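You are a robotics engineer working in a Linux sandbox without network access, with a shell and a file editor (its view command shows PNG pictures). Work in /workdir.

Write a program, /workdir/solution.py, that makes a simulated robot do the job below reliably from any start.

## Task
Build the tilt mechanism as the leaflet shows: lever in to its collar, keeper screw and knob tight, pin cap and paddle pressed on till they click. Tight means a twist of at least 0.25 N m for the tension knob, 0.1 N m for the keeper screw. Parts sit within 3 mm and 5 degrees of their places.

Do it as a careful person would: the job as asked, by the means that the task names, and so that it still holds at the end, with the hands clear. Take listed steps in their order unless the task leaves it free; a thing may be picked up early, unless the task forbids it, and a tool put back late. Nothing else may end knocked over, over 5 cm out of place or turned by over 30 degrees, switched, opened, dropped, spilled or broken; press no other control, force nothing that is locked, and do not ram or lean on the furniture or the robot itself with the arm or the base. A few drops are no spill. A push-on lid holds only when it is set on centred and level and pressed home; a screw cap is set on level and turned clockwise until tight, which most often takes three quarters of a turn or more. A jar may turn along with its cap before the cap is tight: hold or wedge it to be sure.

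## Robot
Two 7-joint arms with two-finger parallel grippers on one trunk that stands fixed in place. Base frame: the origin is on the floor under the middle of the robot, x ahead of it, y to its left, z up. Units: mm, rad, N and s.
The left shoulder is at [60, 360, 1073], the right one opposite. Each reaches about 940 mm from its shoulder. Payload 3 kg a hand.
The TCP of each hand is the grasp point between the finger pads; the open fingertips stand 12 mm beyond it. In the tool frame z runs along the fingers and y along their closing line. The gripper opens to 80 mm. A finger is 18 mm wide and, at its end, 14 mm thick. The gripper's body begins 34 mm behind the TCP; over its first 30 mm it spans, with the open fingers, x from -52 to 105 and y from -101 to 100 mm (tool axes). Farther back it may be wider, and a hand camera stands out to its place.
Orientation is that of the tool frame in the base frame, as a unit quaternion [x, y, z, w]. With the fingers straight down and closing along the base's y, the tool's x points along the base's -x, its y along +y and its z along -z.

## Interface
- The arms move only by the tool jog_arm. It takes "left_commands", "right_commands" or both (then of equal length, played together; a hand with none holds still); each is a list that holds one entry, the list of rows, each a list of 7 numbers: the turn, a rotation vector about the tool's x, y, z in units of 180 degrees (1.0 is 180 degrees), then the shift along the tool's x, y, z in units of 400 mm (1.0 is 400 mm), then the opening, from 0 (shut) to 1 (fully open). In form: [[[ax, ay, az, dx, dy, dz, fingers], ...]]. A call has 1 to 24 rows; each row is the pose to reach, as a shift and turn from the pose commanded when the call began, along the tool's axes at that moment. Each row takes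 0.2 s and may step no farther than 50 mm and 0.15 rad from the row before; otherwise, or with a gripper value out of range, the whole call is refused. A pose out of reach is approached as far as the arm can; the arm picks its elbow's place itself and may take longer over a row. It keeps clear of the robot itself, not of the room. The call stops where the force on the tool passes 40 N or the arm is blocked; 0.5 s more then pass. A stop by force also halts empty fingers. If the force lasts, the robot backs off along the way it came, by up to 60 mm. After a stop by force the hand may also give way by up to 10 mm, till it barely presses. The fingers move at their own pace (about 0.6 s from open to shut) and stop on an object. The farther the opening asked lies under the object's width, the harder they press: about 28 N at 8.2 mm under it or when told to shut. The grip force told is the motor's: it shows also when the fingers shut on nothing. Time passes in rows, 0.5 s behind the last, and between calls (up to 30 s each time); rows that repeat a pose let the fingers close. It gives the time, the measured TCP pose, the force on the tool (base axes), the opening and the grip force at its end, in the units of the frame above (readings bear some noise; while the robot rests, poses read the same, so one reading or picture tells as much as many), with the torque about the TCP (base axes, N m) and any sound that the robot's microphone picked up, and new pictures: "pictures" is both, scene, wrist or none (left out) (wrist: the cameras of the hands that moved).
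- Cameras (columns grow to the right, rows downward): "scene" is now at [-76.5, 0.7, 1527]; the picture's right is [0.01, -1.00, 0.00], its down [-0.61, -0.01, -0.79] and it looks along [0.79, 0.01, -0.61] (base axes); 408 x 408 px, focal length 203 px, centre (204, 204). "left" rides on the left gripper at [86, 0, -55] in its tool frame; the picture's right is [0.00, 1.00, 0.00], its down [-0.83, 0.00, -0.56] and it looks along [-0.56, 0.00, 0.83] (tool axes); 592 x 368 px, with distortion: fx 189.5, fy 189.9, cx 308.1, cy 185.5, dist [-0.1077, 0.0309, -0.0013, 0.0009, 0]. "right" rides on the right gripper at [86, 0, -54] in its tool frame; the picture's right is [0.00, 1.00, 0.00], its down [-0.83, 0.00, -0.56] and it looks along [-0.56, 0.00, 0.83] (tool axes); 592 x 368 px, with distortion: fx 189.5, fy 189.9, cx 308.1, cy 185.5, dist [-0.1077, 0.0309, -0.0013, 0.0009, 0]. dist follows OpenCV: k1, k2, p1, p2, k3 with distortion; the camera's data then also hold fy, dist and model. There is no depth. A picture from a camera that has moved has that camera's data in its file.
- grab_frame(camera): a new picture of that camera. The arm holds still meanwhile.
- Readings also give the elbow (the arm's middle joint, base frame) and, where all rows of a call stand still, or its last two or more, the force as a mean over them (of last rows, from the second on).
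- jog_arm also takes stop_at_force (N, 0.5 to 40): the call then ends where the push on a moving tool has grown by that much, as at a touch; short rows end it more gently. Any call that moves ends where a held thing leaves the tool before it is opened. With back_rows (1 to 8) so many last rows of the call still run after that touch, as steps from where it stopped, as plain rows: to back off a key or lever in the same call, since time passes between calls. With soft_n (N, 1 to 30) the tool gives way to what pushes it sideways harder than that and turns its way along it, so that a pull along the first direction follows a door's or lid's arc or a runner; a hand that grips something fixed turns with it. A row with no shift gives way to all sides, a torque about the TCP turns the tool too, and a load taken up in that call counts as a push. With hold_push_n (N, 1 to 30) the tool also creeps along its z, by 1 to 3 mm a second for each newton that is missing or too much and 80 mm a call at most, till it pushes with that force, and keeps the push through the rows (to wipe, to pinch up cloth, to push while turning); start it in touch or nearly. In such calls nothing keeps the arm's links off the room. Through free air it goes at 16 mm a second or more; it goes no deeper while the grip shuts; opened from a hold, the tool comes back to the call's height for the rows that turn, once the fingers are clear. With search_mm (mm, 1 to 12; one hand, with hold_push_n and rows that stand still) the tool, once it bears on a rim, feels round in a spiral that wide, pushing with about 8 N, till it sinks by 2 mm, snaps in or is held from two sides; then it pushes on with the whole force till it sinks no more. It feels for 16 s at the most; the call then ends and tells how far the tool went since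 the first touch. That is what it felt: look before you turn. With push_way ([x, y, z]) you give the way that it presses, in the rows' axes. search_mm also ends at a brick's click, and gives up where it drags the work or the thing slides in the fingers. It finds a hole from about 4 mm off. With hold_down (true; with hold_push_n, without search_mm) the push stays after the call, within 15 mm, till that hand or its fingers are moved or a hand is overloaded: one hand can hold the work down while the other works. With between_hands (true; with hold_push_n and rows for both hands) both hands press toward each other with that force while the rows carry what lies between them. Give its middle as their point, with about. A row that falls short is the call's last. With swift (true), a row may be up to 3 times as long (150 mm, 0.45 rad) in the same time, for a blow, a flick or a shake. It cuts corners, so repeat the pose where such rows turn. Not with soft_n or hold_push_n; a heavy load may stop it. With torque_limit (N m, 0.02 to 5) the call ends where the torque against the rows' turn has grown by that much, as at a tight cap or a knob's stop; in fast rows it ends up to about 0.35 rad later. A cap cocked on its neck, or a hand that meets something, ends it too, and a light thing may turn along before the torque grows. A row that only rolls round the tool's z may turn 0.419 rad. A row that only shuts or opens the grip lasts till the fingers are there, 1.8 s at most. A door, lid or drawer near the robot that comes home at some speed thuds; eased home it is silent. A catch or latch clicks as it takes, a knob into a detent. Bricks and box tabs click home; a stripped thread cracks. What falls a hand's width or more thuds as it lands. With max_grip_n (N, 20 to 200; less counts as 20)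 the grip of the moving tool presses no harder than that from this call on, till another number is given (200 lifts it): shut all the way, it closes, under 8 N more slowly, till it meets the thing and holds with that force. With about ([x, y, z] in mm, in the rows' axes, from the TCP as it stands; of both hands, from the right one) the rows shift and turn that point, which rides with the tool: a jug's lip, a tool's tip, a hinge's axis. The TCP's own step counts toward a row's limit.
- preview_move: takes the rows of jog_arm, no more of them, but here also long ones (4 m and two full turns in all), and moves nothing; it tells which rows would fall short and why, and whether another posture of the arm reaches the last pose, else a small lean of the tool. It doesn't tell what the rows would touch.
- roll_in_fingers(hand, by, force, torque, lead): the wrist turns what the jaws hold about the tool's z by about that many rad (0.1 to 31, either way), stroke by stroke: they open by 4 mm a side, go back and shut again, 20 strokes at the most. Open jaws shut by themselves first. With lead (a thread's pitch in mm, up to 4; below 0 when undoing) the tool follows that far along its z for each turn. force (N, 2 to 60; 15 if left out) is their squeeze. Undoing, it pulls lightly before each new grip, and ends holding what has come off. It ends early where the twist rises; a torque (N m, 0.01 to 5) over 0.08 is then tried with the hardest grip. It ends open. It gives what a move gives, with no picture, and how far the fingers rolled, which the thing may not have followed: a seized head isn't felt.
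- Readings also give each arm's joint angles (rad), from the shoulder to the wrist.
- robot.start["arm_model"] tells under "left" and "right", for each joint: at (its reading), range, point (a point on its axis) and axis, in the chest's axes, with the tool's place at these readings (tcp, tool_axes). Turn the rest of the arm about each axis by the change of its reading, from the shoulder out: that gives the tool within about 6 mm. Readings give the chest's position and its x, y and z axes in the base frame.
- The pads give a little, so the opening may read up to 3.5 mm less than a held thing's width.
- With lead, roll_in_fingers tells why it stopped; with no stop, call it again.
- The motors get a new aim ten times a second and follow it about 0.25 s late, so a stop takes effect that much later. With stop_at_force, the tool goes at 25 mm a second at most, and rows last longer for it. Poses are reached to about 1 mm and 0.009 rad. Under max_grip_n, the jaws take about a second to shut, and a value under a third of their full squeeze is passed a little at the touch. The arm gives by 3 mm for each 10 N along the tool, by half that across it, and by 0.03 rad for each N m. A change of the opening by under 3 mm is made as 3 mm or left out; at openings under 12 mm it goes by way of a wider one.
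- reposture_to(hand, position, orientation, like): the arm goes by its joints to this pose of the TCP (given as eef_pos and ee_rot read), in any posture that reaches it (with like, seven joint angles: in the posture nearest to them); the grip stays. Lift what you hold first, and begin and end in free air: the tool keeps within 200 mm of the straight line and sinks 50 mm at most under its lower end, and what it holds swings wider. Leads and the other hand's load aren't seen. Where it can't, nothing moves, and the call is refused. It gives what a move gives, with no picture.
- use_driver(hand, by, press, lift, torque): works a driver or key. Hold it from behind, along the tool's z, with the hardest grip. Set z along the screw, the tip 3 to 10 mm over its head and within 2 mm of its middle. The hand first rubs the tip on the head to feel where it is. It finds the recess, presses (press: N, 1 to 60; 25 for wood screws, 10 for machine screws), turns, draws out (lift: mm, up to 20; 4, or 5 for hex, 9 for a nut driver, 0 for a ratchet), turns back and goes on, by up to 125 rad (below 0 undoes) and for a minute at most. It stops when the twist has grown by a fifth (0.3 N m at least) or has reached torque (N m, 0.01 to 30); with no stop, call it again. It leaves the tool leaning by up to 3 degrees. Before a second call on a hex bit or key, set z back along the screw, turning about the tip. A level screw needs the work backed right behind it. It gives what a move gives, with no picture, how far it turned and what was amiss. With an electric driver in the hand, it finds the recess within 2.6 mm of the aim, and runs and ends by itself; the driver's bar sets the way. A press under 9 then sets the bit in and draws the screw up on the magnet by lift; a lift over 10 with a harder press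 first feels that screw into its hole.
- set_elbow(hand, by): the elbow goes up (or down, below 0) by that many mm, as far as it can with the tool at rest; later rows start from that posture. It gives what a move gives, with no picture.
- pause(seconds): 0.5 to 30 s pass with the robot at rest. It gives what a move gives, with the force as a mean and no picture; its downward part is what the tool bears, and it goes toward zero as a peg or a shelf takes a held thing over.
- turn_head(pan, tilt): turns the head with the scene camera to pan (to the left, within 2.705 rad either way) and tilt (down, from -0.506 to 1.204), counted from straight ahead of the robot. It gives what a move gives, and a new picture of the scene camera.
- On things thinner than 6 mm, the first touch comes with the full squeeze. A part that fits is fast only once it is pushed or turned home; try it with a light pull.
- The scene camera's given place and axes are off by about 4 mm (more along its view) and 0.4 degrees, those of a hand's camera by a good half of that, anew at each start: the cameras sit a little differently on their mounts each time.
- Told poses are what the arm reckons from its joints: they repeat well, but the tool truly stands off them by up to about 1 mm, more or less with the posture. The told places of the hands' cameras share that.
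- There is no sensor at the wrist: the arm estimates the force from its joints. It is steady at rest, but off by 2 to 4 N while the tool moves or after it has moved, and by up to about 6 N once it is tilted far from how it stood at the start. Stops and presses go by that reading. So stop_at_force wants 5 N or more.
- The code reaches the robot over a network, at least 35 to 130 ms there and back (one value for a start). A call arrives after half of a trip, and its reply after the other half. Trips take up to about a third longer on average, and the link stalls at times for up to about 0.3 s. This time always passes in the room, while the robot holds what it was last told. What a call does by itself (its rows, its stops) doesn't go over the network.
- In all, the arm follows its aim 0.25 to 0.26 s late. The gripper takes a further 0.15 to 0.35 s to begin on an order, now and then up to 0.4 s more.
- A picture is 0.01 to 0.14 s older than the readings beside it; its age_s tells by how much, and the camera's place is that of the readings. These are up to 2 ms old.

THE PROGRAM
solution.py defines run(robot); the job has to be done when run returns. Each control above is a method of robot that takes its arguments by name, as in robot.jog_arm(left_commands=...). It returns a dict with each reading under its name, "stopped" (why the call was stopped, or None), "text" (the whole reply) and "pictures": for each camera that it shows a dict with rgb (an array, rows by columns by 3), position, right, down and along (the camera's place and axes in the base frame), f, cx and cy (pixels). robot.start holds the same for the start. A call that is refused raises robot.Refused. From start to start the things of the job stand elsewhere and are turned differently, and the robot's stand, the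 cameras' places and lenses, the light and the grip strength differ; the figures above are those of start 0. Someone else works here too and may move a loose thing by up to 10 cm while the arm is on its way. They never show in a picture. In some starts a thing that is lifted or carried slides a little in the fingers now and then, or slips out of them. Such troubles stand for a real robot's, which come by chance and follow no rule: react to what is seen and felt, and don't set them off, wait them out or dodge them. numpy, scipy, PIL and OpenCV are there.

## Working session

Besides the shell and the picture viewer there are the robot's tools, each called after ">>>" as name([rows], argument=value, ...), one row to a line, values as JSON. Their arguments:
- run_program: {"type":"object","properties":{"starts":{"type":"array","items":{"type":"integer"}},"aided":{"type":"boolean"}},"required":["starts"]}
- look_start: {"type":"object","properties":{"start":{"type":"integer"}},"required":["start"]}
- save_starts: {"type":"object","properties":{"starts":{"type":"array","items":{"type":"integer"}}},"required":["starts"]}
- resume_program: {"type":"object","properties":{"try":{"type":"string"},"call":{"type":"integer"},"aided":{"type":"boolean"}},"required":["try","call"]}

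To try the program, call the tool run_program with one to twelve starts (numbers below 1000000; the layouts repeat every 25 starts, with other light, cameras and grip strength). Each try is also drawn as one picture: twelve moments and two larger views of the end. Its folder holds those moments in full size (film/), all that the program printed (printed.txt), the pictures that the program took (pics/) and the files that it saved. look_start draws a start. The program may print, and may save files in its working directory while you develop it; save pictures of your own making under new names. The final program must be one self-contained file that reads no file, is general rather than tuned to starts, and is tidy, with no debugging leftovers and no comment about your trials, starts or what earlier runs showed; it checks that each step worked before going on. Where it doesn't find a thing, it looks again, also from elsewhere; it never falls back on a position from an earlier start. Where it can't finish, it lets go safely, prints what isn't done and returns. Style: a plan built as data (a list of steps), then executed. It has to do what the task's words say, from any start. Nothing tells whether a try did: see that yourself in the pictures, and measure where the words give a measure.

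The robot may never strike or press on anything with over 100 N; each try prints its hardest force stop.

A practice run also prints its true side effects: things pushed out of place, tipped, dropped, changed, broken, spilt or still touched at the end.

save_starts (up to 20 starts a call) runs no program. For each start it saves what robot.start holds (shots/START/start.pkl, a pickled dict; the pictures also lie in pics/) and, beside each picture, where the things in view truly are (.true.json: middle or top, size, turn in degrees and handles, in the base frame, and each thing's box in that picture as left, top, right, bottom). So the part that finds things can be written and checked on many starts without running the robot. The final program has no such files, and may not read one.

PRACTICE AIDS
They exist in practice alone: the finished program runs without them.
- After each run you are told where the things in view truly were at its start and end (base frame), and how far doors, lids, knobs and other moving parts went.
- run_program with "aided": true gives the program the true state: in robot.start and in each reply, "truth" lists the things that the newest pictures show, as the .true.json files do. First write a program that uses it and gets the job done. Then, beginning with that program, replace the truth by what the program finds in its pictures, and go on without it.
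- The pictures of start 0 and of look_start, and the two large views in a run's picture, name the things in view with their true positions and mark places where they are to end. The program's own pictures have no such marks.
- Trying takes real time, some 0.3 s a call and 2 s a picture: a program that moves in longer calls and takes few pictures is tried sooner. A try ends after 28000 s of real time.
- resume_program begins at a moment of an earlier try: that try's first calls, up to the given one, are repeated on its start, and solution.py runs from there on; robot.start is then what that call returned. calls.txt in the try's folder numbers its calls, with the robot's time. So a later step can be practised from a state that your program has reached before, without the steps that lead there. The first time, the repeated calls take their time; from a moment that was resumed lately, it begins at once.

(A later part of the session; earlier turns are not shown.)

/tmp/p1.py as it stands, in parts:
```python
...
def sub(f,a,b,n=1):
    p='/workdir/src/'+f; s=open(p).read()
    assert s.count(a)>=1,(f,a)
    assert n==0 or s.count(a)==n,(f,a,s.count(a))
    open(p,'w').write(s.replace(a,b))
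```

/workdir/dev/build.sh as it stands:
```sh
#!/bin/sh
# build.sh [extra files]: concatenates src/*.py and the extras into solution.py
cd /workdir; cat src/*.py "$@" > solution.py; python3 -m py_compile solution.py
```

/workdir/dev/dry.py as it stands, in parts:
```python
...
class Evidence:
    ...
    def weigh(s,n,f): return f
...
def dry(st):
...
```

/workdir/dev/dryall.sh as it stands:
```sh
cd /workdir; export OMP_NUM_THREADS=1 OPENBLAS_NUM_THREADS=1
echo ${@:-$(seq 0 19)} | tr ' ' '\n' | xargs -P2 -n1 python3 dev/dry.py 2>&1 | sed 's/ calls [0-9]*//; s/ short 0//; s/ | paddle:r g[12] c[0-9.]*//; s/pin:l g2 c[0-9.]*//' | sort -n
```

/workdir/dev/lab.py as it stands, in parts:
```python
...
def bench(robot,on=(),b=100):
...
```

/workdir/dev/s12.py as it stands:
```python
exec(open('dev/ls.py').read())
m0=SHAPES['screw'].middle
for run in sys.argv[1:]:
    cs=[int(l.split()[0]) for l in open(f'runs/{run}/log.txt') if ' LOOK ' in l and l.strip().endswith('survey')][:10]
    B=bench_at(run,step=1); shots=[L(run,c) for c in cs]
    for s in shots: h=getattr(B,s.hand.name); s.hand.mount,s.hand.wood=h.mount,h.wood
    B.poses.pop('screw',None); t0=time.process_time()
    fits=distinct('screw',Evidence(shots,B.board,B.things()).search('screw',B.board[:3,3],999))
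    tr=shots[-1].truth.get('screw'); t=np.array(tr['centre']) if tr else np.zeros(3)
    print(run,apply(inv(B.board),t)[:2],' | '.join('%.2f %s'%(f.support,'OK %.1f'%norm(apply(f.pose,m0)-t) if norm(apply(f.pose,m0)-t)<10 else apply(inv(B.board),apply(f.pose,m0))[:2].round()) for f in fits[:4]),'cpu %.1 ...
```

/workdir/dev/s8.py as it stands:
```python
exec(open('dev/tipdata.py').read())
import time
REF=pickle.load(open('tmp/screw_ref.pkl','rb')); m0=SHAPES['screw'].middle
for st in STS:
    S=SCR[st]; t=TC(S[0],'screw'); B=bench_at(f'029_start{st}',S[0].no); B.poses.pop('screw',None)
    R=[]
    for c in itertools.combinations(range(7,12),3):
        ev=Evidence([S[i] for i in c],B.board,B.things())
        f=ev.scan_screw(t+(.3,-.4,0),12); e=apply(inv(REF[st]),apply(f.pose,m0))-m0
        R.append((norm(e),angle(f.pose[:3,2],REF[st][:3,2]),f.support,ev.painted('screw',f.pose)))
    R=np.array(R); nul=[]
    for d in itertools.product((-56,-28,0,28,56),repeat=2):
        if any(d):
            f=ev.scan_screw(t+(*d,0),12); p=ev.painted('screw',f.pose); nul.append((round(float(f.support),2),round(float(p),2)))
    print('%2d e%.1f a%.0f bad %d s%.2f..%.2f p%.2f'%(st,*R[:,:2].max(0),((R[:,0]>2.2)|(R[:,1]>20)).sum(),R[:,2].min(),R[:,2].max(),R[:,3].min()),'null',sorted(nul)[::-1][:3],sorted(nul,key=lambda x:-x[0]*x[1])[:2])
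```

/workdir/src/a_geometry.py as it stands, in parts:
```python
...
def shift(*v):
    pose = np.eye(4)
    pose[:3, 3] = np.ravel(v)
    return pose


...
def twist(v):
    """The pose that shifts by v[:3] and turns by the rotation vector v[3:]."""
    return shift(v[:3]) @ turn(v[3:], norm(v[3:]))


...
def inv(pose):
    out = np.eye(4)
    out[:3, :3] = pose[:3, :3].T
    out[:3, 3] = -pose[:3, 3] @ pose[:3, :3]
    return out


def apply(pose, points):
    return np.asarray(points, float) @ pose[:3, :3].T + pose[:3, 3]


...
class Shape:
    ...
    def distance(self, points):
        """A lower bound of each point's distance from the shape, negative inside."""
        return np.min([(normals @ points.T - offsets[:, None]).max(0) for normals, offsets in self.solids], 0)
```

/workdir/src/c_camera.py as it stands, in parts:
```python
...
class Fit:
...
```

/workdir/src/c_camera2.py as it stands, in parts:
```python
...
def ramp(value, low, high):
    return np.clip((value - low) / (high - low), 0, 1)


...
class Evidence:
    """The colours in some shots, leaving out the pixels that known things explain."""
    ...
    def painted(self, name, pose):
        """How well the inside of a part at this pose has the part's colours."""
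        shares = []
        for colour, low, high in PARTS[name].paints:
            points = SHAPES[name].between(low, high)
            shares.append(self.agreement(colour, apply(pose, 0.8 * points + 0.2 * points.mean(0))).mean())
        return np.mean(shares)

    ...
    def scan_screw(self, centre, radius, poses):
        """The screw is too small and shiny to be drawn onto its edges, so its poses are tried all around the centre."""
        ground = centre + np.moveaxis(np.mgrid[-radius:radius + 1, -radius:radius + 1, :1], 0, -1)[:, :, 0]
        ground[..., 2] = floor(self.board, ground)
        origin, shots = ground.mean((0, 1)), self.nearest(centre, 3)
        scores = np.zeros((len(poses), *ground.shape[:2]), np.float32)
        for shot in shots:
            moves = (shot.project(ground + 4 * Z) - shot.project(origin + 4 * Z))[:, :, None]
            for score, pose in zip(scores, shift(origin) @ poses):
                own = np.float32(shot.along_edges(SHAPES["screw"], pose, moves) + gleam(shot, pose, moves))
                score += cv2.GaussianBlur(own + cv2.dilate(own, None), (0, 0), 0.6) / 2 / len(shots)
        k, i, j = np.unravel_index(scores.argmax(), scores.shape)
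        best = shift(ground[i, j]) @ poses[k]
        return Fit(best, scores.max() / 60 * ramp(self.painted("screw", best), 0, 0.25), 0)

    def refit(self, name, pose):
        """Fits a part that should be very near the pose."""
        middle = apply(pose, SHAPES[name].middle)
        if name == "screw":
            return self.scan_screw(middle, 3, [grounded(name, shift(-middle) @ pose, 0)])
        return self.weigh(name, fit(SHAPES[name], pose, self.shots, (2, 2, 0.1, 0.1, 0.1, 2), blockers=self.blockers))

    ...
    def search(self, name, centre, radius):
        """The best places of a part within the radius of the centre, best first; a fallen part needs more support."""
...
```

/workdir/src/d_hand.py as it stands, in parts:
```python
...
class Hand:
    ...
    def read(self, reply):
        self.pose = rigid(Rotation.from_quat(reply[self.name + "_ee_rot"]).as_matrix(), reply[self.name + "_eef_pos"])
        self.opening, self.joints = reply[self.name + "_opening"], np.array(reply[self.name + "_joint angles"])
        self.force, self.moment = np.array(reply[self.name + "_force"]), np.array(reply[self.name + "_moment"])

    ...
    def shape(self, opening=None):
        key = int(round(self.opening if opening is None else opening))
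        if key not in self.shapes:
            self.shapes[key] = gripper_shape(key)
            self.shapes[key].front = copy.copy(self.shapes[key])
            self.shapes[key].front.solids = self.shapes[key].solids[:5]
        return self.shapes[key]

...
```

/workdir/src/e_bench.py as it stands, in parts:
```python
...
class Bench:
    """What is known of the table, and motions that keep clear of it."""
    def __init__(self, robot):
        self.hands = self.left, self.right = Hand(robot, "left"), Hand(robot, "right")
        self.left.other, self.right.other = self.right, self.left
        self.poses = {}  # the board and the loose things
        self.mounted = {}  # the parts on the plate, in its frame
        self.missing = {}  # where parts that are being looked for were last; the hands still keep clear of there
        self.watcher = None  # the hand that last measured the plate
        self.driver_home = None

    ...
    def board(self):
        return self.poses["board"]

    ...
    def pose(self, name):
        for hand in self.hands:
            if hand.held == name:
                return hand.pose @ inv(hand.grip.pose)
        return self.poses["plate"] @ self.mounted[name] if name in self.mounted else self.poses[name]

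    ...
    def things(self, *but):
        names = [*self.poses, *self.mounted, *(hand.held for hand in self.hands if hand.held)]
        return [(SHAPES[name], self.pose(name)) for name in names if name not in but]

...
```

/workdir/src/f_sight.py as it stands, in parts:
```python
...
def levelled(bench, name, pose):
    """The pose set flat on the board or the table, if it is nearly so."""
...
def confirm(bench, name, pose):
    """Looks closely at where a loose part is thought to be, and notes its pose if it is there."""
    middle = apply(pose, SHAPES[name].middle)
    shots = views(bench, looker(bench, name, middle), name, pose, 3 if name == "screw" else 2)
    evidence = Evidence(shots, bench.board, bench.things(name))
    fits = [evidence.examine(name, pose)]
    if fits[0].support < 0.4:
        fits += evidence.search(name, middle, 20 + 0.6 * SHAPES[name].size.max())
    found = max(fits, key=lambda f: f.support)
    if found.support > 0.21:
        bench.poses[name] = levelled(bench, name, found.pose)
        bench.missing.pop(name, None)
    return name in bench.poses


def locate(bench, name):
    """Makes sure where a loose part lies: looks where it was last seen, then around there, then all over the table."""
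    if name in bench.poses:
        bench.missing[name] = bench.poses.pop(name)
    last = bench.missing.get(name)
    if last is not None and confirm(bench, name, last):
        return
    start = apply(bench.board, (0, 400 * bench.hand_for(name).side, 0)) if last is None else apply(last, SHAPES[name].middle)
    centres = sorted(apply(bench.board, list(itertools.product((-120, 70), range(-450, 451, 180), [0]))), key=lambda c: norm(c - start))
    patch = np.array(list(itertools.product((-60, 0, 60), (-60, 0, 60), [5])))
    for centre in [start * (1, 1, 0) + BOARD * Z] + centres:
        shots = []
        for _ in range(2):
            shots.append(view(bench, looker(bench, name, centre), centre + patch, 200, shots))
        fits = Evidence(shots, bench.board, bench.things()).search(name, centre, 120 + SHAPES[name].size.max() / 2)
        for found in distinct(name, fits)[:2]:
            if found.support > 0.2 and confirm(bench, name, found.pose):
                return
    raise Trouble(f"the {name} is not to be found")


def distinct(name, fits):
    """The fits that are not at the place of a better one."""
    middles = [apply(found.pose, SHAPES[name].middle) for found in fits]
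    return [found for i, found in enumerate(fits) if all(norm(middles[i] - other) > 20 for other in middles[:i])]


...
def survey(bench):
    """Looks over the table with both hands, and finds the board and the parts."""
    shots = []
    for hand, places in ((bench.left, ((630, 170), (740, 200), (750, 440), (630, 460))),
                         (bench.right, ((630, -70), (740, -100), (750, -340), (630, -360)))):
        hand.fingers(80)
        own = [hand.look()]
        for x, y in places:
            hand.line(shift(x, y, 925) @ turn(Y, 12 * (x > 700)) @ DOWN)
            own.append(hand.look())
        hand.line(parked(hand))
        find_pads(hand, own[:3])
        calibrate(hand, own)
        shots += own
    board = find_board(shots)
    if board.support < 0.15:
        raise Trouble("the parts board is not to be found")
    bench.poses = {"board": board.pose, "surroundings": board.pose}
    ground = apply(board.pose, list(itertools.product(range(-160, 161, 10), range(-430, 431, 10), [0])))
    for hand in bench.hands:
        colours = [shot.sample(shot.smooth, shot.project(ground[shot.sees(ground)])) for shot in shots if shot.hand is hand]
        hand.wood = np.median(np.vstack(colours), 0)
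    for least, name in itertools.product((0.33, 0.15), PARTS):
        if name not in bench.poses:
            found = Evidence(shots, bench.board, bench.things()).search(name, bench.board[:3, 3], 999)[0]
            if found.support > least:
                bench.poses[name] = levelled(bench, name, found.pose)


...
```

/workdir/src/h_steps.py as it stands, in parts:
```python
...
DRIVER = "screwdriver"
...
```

```bash
cd /workdir; export OMP_NUM_THREADS=1; cat > /tmp/e1.py <<'E'
exec(open('/tmp/p1.py').read())
sub('c_camera2.py','''        return Fit(best, scores.max() / 60 * ramp(self.painted("screw", best), 0, 0.25), 0)
''','''        room = min(shape.distance(apply(inv(pose), ground[i, j][None] + 4 * Z))[0] for shape, pose in self.blockers)
        return Fit(best, scores.max() / 60 * ramp(self.painted("screw", best), 0, 0.25) * ramp(room, -20, 14), 0)
''')
sub('e_bench.py','''        self.watcher = None''','''        self.rivals = {}  # other places at which the survey saw something like a part
        self.watcher = None''')
sub('f_sight.py','''    if last is not None and confirm(bench, name, last):
        return
''','''    if last is not None and any(confirm(bench, name, pose) for pose in [last, *bench.rivals.get(name, ())]):
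        return
''')
sub('f_sight.py','''            found = Evidence(shots, bench.board, bench.things()).search(name, bench.board[:3, 3], 999)[0]
            if found.support > least:
                bench.poses[name] = levelled(bench, name, found.pose)
''','''            found, *others = distinct(name, Evidence(shots, bench.board, bench.things()).search(name, bench.board[:3, 3], 999))
            if found.support > least:
                bench.poses[name] = levelled(bench, name, found.pose)
                bench.rivals[name] = [other.pose for other in others[:3] if other.support > 0.75 * found.support]
''')
sub('f_sight.py','''        bench.missing.pop(name, None)
''','''        bench.missing.pop(name, None)
        bench.rivals.pop(name, None)
''')
E
python3 /tmp/e1.py; (python3 dev/s12.py 029_start{0,3,4,5,6,10} 028_start{1,2} & python3 dev/s12.py 029_start{11,12,13,15,16,17} 028_start{19,3,6}; wait); sed -i 's/ev.scan_screw(t+(.3,-.4,0),12)/ev.examine("screw",shift(3.3,-2.4,0)@REF[st])/; s/ev.scan_screw(t+(\*d,0),12)/ev.examine("screw",shift(*d,0)@REF[st])/' dev/s8.py; python3 dev/s8.py | cut -c1-200
```

```text
029_start0 [-134.7 -462.2] 0.28 OK 2.0 | 0.23 [151. 216.] | 0.19 [  71. -252.] | 0.12 [  1. 312.] cpu 3.6
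029_start3 [-206.  -218.3] 0.35 OK 0.4 | 0.19 [ -32. -418.] | 0.16 [  0. 304.] | 0.12 [ -63. -352.] cpu 3.6
029_start4 [  -1. -461.] 0.38 OK 0.9 | 0.21 [ -81. -414.] | 0.20 [-148. -407.] | 0.17 [ -49. -417.] cpu 3.5
029_start5 [-147.1 -344.9] 0.51 OK 0.7 | 0.26 [ -35. -406.] | 0.18 [-139. -302.] | 0.15 [  70. -256.] cpu 3.7
029_start6 [-182.7 -328.6] 0.31 OK 2.3 | 0.24 [  31. -150.] | 0.23 [-144. -407.] | 0.16 [  58. -153.] cpu 3.8
029_start10 [-187.7 -256.5] 0.40 OK 1.8 | 0.30 [  -8. -422.] | 0.15 [  70. -252.] | 0.13 [ -83. -218.] cpu 3.8
028_start1 [ -85.1 -429.9] 0.44 OK 0.5 | 0.21 [ -19. -335.] | 0.19 [-131. -406.] | 0.19 [-163. -451.] cpu 3.9
028_start2 [-160.3 -431.8] 0.42 OK 0.3 | 0.26 [  76. -345.] | 0.22 [-36. -83.] | 0.20 [-130. -406.] cpu 4.0
029_start11 [ -56.3 -442.6] 0.41 OK 1.1 | 0.23 [  18. -395.] | 0.17 [ -10. -423.] | 0.13 [ -66. -344.] cpu 3.5
029_start12 [-178.4 -402.5] 0.31 OK 2.3 | 0.21 [ -97. -385.] | 0.17 [ -77. -393.] | 0.11 [-211.  218.] cpu 3.5
029_start13 [ -70.4 -414.3] 0.44 OK 1.3 | 0.29 [  60. -399.] | 0.18 [  71. -253.] | 0.16 [-69. 459.] cpu 3.6
029_start15 [-194.4 -268.1] 0.33 [  13. -150.] | 0.29 OK 2.0 | 0.15 [-86. 438.] | 0.14 [  11. -288.] cpu 3.7
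029_start16 [-185.8 -197.1] 0.38 OK 0.8 | 0.28 [  77. -345.] | 0.22 [  16. -137.] | 0.18 [  2. 311.] cpu 3.8
029_start17 [-184.4 -175.1] 0.29 OK 1.5 | 0.22 [  78. -347.] | 0.17 [ 68. 247.] | 0.15 [-104. -379.] cpu 3.6
028_start19 [  37.8 -439.9] 0.27 OK 4.0 | 0.20 [-168. -453.] | 0.19 [-150. -408.] | 0.19 [  39. -326.] cpu 3.8
028_start3 [-205.9 -218.2] 0.34 OK 0.8 | 0.20 [-136. -303.] | 0.20 [ -35. -420.] | 0.10 [  74. -329.] cpu 4.0
028_start6 [-182.8 -328.8] 0.33 OK 2.3 | 0.24 [  31. -150.] | 0.23 [-145. -407.] | 0.22 [  57. -158.] cpu 4.1
 0 e0.9 a2 bad 0 s0.38..0.50 p0.63 null [(0.12, 0.32), (0.06, 0.12), (0.02, 0.04)] [(0.12, 0.32), (0.06, 0.12)]
 3 e0.9 a1 bad 0 s0.45..0.51 p0.55 null [(0.11, 0.24), (0.09, 0.37), (0.09, 0.34)] [(0.09, 0.37), (0.09, 0.34)]
 4 e1.4 a0 bad 0 s0.28..0.40 p0.22 null [(0.14, 0.45), (0.13, 0.28), (0.03, 0.07)] [(0.14, 0.45), (0.13, 0.28)]
 5 e0.9 a11 bad 0 s0.46..0.61 p0.93 null [(0.07, 0.11), (0.04, 0.07), (0.02, 0.06)] [(0.07, 0.11), (0.04, 0.07)]
 6 e0.9 a14 bad 0 s0.37..0.43 p0.48 null [(0.14, 0.3), (0.13, 0.33), (0.13, 0.25)] [(0.13, 0.33), (0.14, 0.3)]
10 e0.9 a1 bad 0 s0.46..0.53 p0.57 null [(0.02, 0.05), (0.01, 0.02), (0.01, 0.01)] [(0.02, 0.05), (0.01, 0.02)]
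11 e0.9 a11 bad 0 s0.38..0.44 p0.86 null [(0.14, 0.5), (0.03, 0.05), (0.01, 0.03)] [(0.14, 0.5), (0.03, 0.05)]
12 e0.9 a2 bad 0 s0.31..0.33 p0.54 null [(0.12, 0.22), (0.11, 0.17), (0.09, 0.18)] [(0.12, 0.22), (0.11, 0.17)]
13 e0.9 a3 bad 0 s0.41..0.49 p0.92 null [(0.13, 0.28), (0.12, 0.28), (0.12, 0.2)] [(0.13, 0.28), (0.12, 0.28)]
15 e5.3 a104 bad 2 s0.29..0.40 p0.48 null [(0.13, 0.31), (0.04, 0.06), (0.0, 0.01)] [(0.13, 0.31), (0.04, 0.06)]
16 e1.8 a3 bad 0 s0.40..0.50 p0.60 null [(0.13, 0.26), (0.01, 0.03), (0.01, 0.03)] [(0.13, 0.26), (0.01, 0.03)]
17 e0.8 a0 bad 0 s0.34..0.39 p0.34 null [(0.12, 0.35), (0.12, 0.27), (0.11, 0.18)] [(0.12, 0.35), (0.12, 0.27)]
```

```bash
cd /workdir; cat dev/dry.py
```

```text
"""dry run with an ideal robot and ideal sight: python3 dev/dry.py [-v] STARTS"""
exec(open('/workdir/dev/base.py').read())
V='-v' in sys.argv; SEED=int(os.environ.get('SEED',0))
class Mock:
    class Refused(Exception): pass
    def __init__(s,st):
        s.start=pickle.load(open(f'/workdir/shots/{st}/start.pkl','rb')); s.h={n:Hand(s,n) for n in('left','right')}
        s.t=s.n=s.pics=0; s.width={'left':0,'right':0}; s.both=0; s.short=0
    def reply(s,stopped=None,text='',**more):
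        r={'stopped':stopped,'text':text,'clock':s.t,'pictures':{},**more}; s.n+=1
        for n,h in s.h.items():
            r.update({n+'_eef_pos':h.pose[:3,3],n+'_ee_rot':Rotation.from_matrix(h.pose[:3,:3]).as_quat(),n+'_opening':h.opening,n+'_joint angles':h.joints,n+'_force':[0,0,0],n+'_moment':[0,0,0],n+'_grasp_force':0})
        return r
    def jog_arm(s,left_commands=None,right_commands=None,**o):
        stopped=None; text=''
        for n,c in (('left',left_commands),('right',right_commands)):
            if not c: continue
            h=s.h[n]; base=last=h.pose; assert 1<=len(c[0])<=24; rows=c[0]
            if o.get('stop_at_force')==5 and h.opening<1: rows=rows[:5]; stopped='row %d touch'%len(rows)
            for row in rows:
                row=np.array(row); p=base@twist(np.r_[row[3:6]*400,row[:3]*180]); d=inv(last)@p; rv=rotvec(d)
                assert norm(d[:3,3])<=50.01 and norm(rv)<=8.59,(d,rv)
                s.t+=max(.2,norm(d[:3,3])/25) if 'stop_at_force' in o else .2
                q,ok=h.arm.solve(p[None],h.joints); h.joints=q[0]; last=p; h.pose=p if ok[0] else h.arm.forward(q)[0][0]; s.short+=not ok[0]
                if V and not ok[0]: print('  short',n,p[:3,3].round(),p[:3,2].round(2).tolist(),q[0].round(2).tolist(),round(apart(p,h.pose),1),[f.name for f in __import__('traceback').extract_stack()][3:-3])
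            if row[6]*80>h.opening+1: s.width[n]=s.width[n] if h.opening<1 else 0
            h.opening=max(row[6]*80,s.width[n])
        if left_commands and right_commands:
            s.both+=1; text='heard: snap' if s.both%4==3 else ''
        s.t+=.6; return s.reply(stopped,text)
    def grab_frame(s,camera):
        r=s.reply(); p=dict(s.start['pictures'][camera]); s.pics+=1
        c=s.h[camera].pose@s.h[camera].lens; p.update(position=c[:3,3],right=c[:3,0],down=c[:3,1],along=c[:3,2])
        r['pictures']={camera:p}; return r
    def roll_in_fingers(s,hand,**a):
        h=s.h[hand]; h.pose=h.pose@shift(0,0,7); s.t+=170; return s.reply('the twist rose',**{'fingers rolled':41})
    def use_driver(s,hand,**a):
        h=s.h[hand]; h.pose=h.pose@shift(0,0,14); s.t+=145; return s.reply('the twist has grown',turned=38)
def fit(shape,pose,*a,**k): return Fit(pose,.7,200)
class Evidence:
    def __init__(s,*a): pass
    def weigh(s,n,f): return f
    def examine(s,n,p):
        if n=='screw' and -.6<p[2,2]<0: p=shift(*apply(p,SHAPES[n].middle)[:2],float(floor(BOARDPOSE,p[:3,3])))@turn(Z,np.degrees(np.arctan2(p[1,2],p[0,2])))@resting(n,14,0)
        return Fit(p,.7,200)
    def search(s,*a): return []
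calibrate=lambda h,s,p=None:p
def survey(b): b.poses['plate']=shift(790-b.poses['plate'][0,3],0,0)@b.poses['plate']
find_tip=lambda *a:np.zeros(3)
def dry(st):
    global pick,hand_over,BOARDPOSE
    M=Mock(st); B=Bench(M); log=[]; t0=time.time()
    B.poses=world(st,SEED); BOARDPOSE=B.board
    for h in B.hands: sethand(M.h[h.name],parked(h)); h.read(M.reply()); h.aim=h.pose
    _pick,_over=pick,hand_over
    def pick(b,m):
        i=PARTS[m.name].grips.index(m.grip)
        if V or i>1 or m.cost>6: log.append('%s:%s g%d c%.1f'%(m.name,m.hand.name[0],i,m.cost))
        f=m.hand.fingers
        def fingers(o):
            if o==PARTS[m.name].squeeze: M.width[m.hand.name]=m.grip.width
            f(o)
        m.hand.fingers=fingers
        try: _pick(b,m)
        finally: del m.hand.fingers
    def hand_over(b,g,c): M.width[g.other.name]=33; _over(b,g,c)
    try:
        for title,action,*a in PLAN[1:]:
            t1,c1=time.time(),M.t
            try: action(B,*a)
            except Trouble as e:
                log.append('FAIL %s: %s'%(title,e)); pickle.dump((B.poses,B.mounted,[(h.pose,h.joints,h.held,h.grip,h.opening) for h in B.hands]),open(f'/workdir/tmp/dryfail{st}.pkl','wb'))
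                if V: raise
                break
            if V: print('%-45s sim %4.0f cpu %4.1f'%(title,M.t-c1,time.time()-t1),log); log.clear()
    finally: pick,hand_over=_pick,_over
    print(st,'sim %.0f calls %d pics %d cpu %.0f short %d'%(M.t,M.n,M.pics,time.time()-t0,M.short),' | '.join(log),flush=True)
if __name__=='__main__':
    for st in [int(a) for a in sys.argv[1:] if a!='-v']: dry(st)
```

```bash
cd /workdir; export OMP_NUM_THREADS=1; python3 - <<'E'
s=open('dev/dry.py').read()
s=s.replace('''            for row in rows:
                row=np.array(row); p=base@twist(np.r_[row[3:6]*400,row[:3]*180]); d''','''            for k,row in enumerate(rows):
                row=np.array(row); p=base@twist(np.r_[row[3:6]*400,row[:3]*180])
                if n=='left' and o.get('stop_at_force')==5 and 32<h.opening<34 and s.B.left.held==DRIVER and p[2,3]-180<(810 if s.drove else 749): stopped='row %d touch'%(k+1); break
                d''')
s=s.replace("h.pose=h.pose@shift(0,0,14); s.t+=145;","h.pose=h.pose@shift(0,0,8); s.drove=1; s.t+=145;")
s=s.replace("s.both=0;","s.both=0; s.drove=0;")
s=s.replace("find_tip=lambda *a:np.zeros(3)","find_tip=lambda s,l:l*Z")
s=s.replace("B=Bench(M); log","B=M.B=Bench(M); log")
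s=s.replace("    def weigh(s,n,f): return f\n","    def weigh(s,n,f): return f\n    def refit(s,n,p): return Fit(p,.7,200)\n")
open('dev/dry.py','w').write(s)
E
grep -h "SEARCH keeper" runs/029_start15/log.txt | cut -c1-200; time sh dev/dryall.sh
```

```text
  20   19.1   SEARCH keeper 0.41 err[-0.8, -1.8, -1.2] dyaw -0.0 tilt 0 | 0.26 err[-74.0, -42.6, 0.2] dyaw -98.4 tilt 0 | 0.15 err[-73.2, -182.5, 0.2] dyaw 7.8 tilt 0 cpu 1.1
0 sim 1226 pics 105 cpu 42 housing:l g11 c2.7 | screw:r g16 c3.3
1 sim 1195 pics 105 cpu 42  | screw:r g6 c2.8
2 sim 1139 pics 96 cpu 38 paddle:r g2 c1.5
3 sim 1185 pics 102 cpu 42 paddle:r g2 c1.8
4 sim 1272 pics 111 cpu 50 stop:l g3 c2.4 | screw:r g127 c8.2
5 sim 1265 pics 109 cpu 52 plate:l g3 c0.9 |  | screw:r g108 c5.8
6 sim 1200 pics 104 cpu 44 
7 sim 1223 pics 110 cpu 50 short 3 paddle:r g2 c1.5
8 sim 1209 pics 106 cpu 44 paddle:r g2 c1.6
9 sim 1191 pics 104 cpu 42 paddle:r g2 c1.6
10 sim 1303 pics 111 cpu 52  | screw:r g66 c3.1
11 sim 1251 pics 104 cpu 52 short 3 plate:l g2 c0.6
12 sim 1278 pics 115 cpu 59 short 3  | screw:r g34 c5.4
13 sim 1170 pics 100 cpu 44 plate:l g3 c1.1 | 
14 sim 1185 pics 104 cpu 41 
15 sim 1248 pics 111 cpu 45  | keeper:r g5 c3.6 | screw:r g116 c4.2
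16 sim 1173 pics 100 cpu 39 
17 sim 1220 pics 105 cpu 48  | screw:r g121 c3.7
18 sim 1247 pics 113 cpu 47 paddle:r g2 c1.5
19 sim 1176 pics 100 cpu 37 paddle:r g2 c1.6
real	7m44.497s
user	14m29.949s
sys	0m3.931s
```

```bash
cd /workdir
rm -f tmp/cfg.json; sh dev/build.sh dev/logx.py; rm -rf tmp/src_030; cp -r src tmp/src_030; df -h /workdir | tail -1
```

```text
/dev/vda        252G  3.1G   79G   4% /
```

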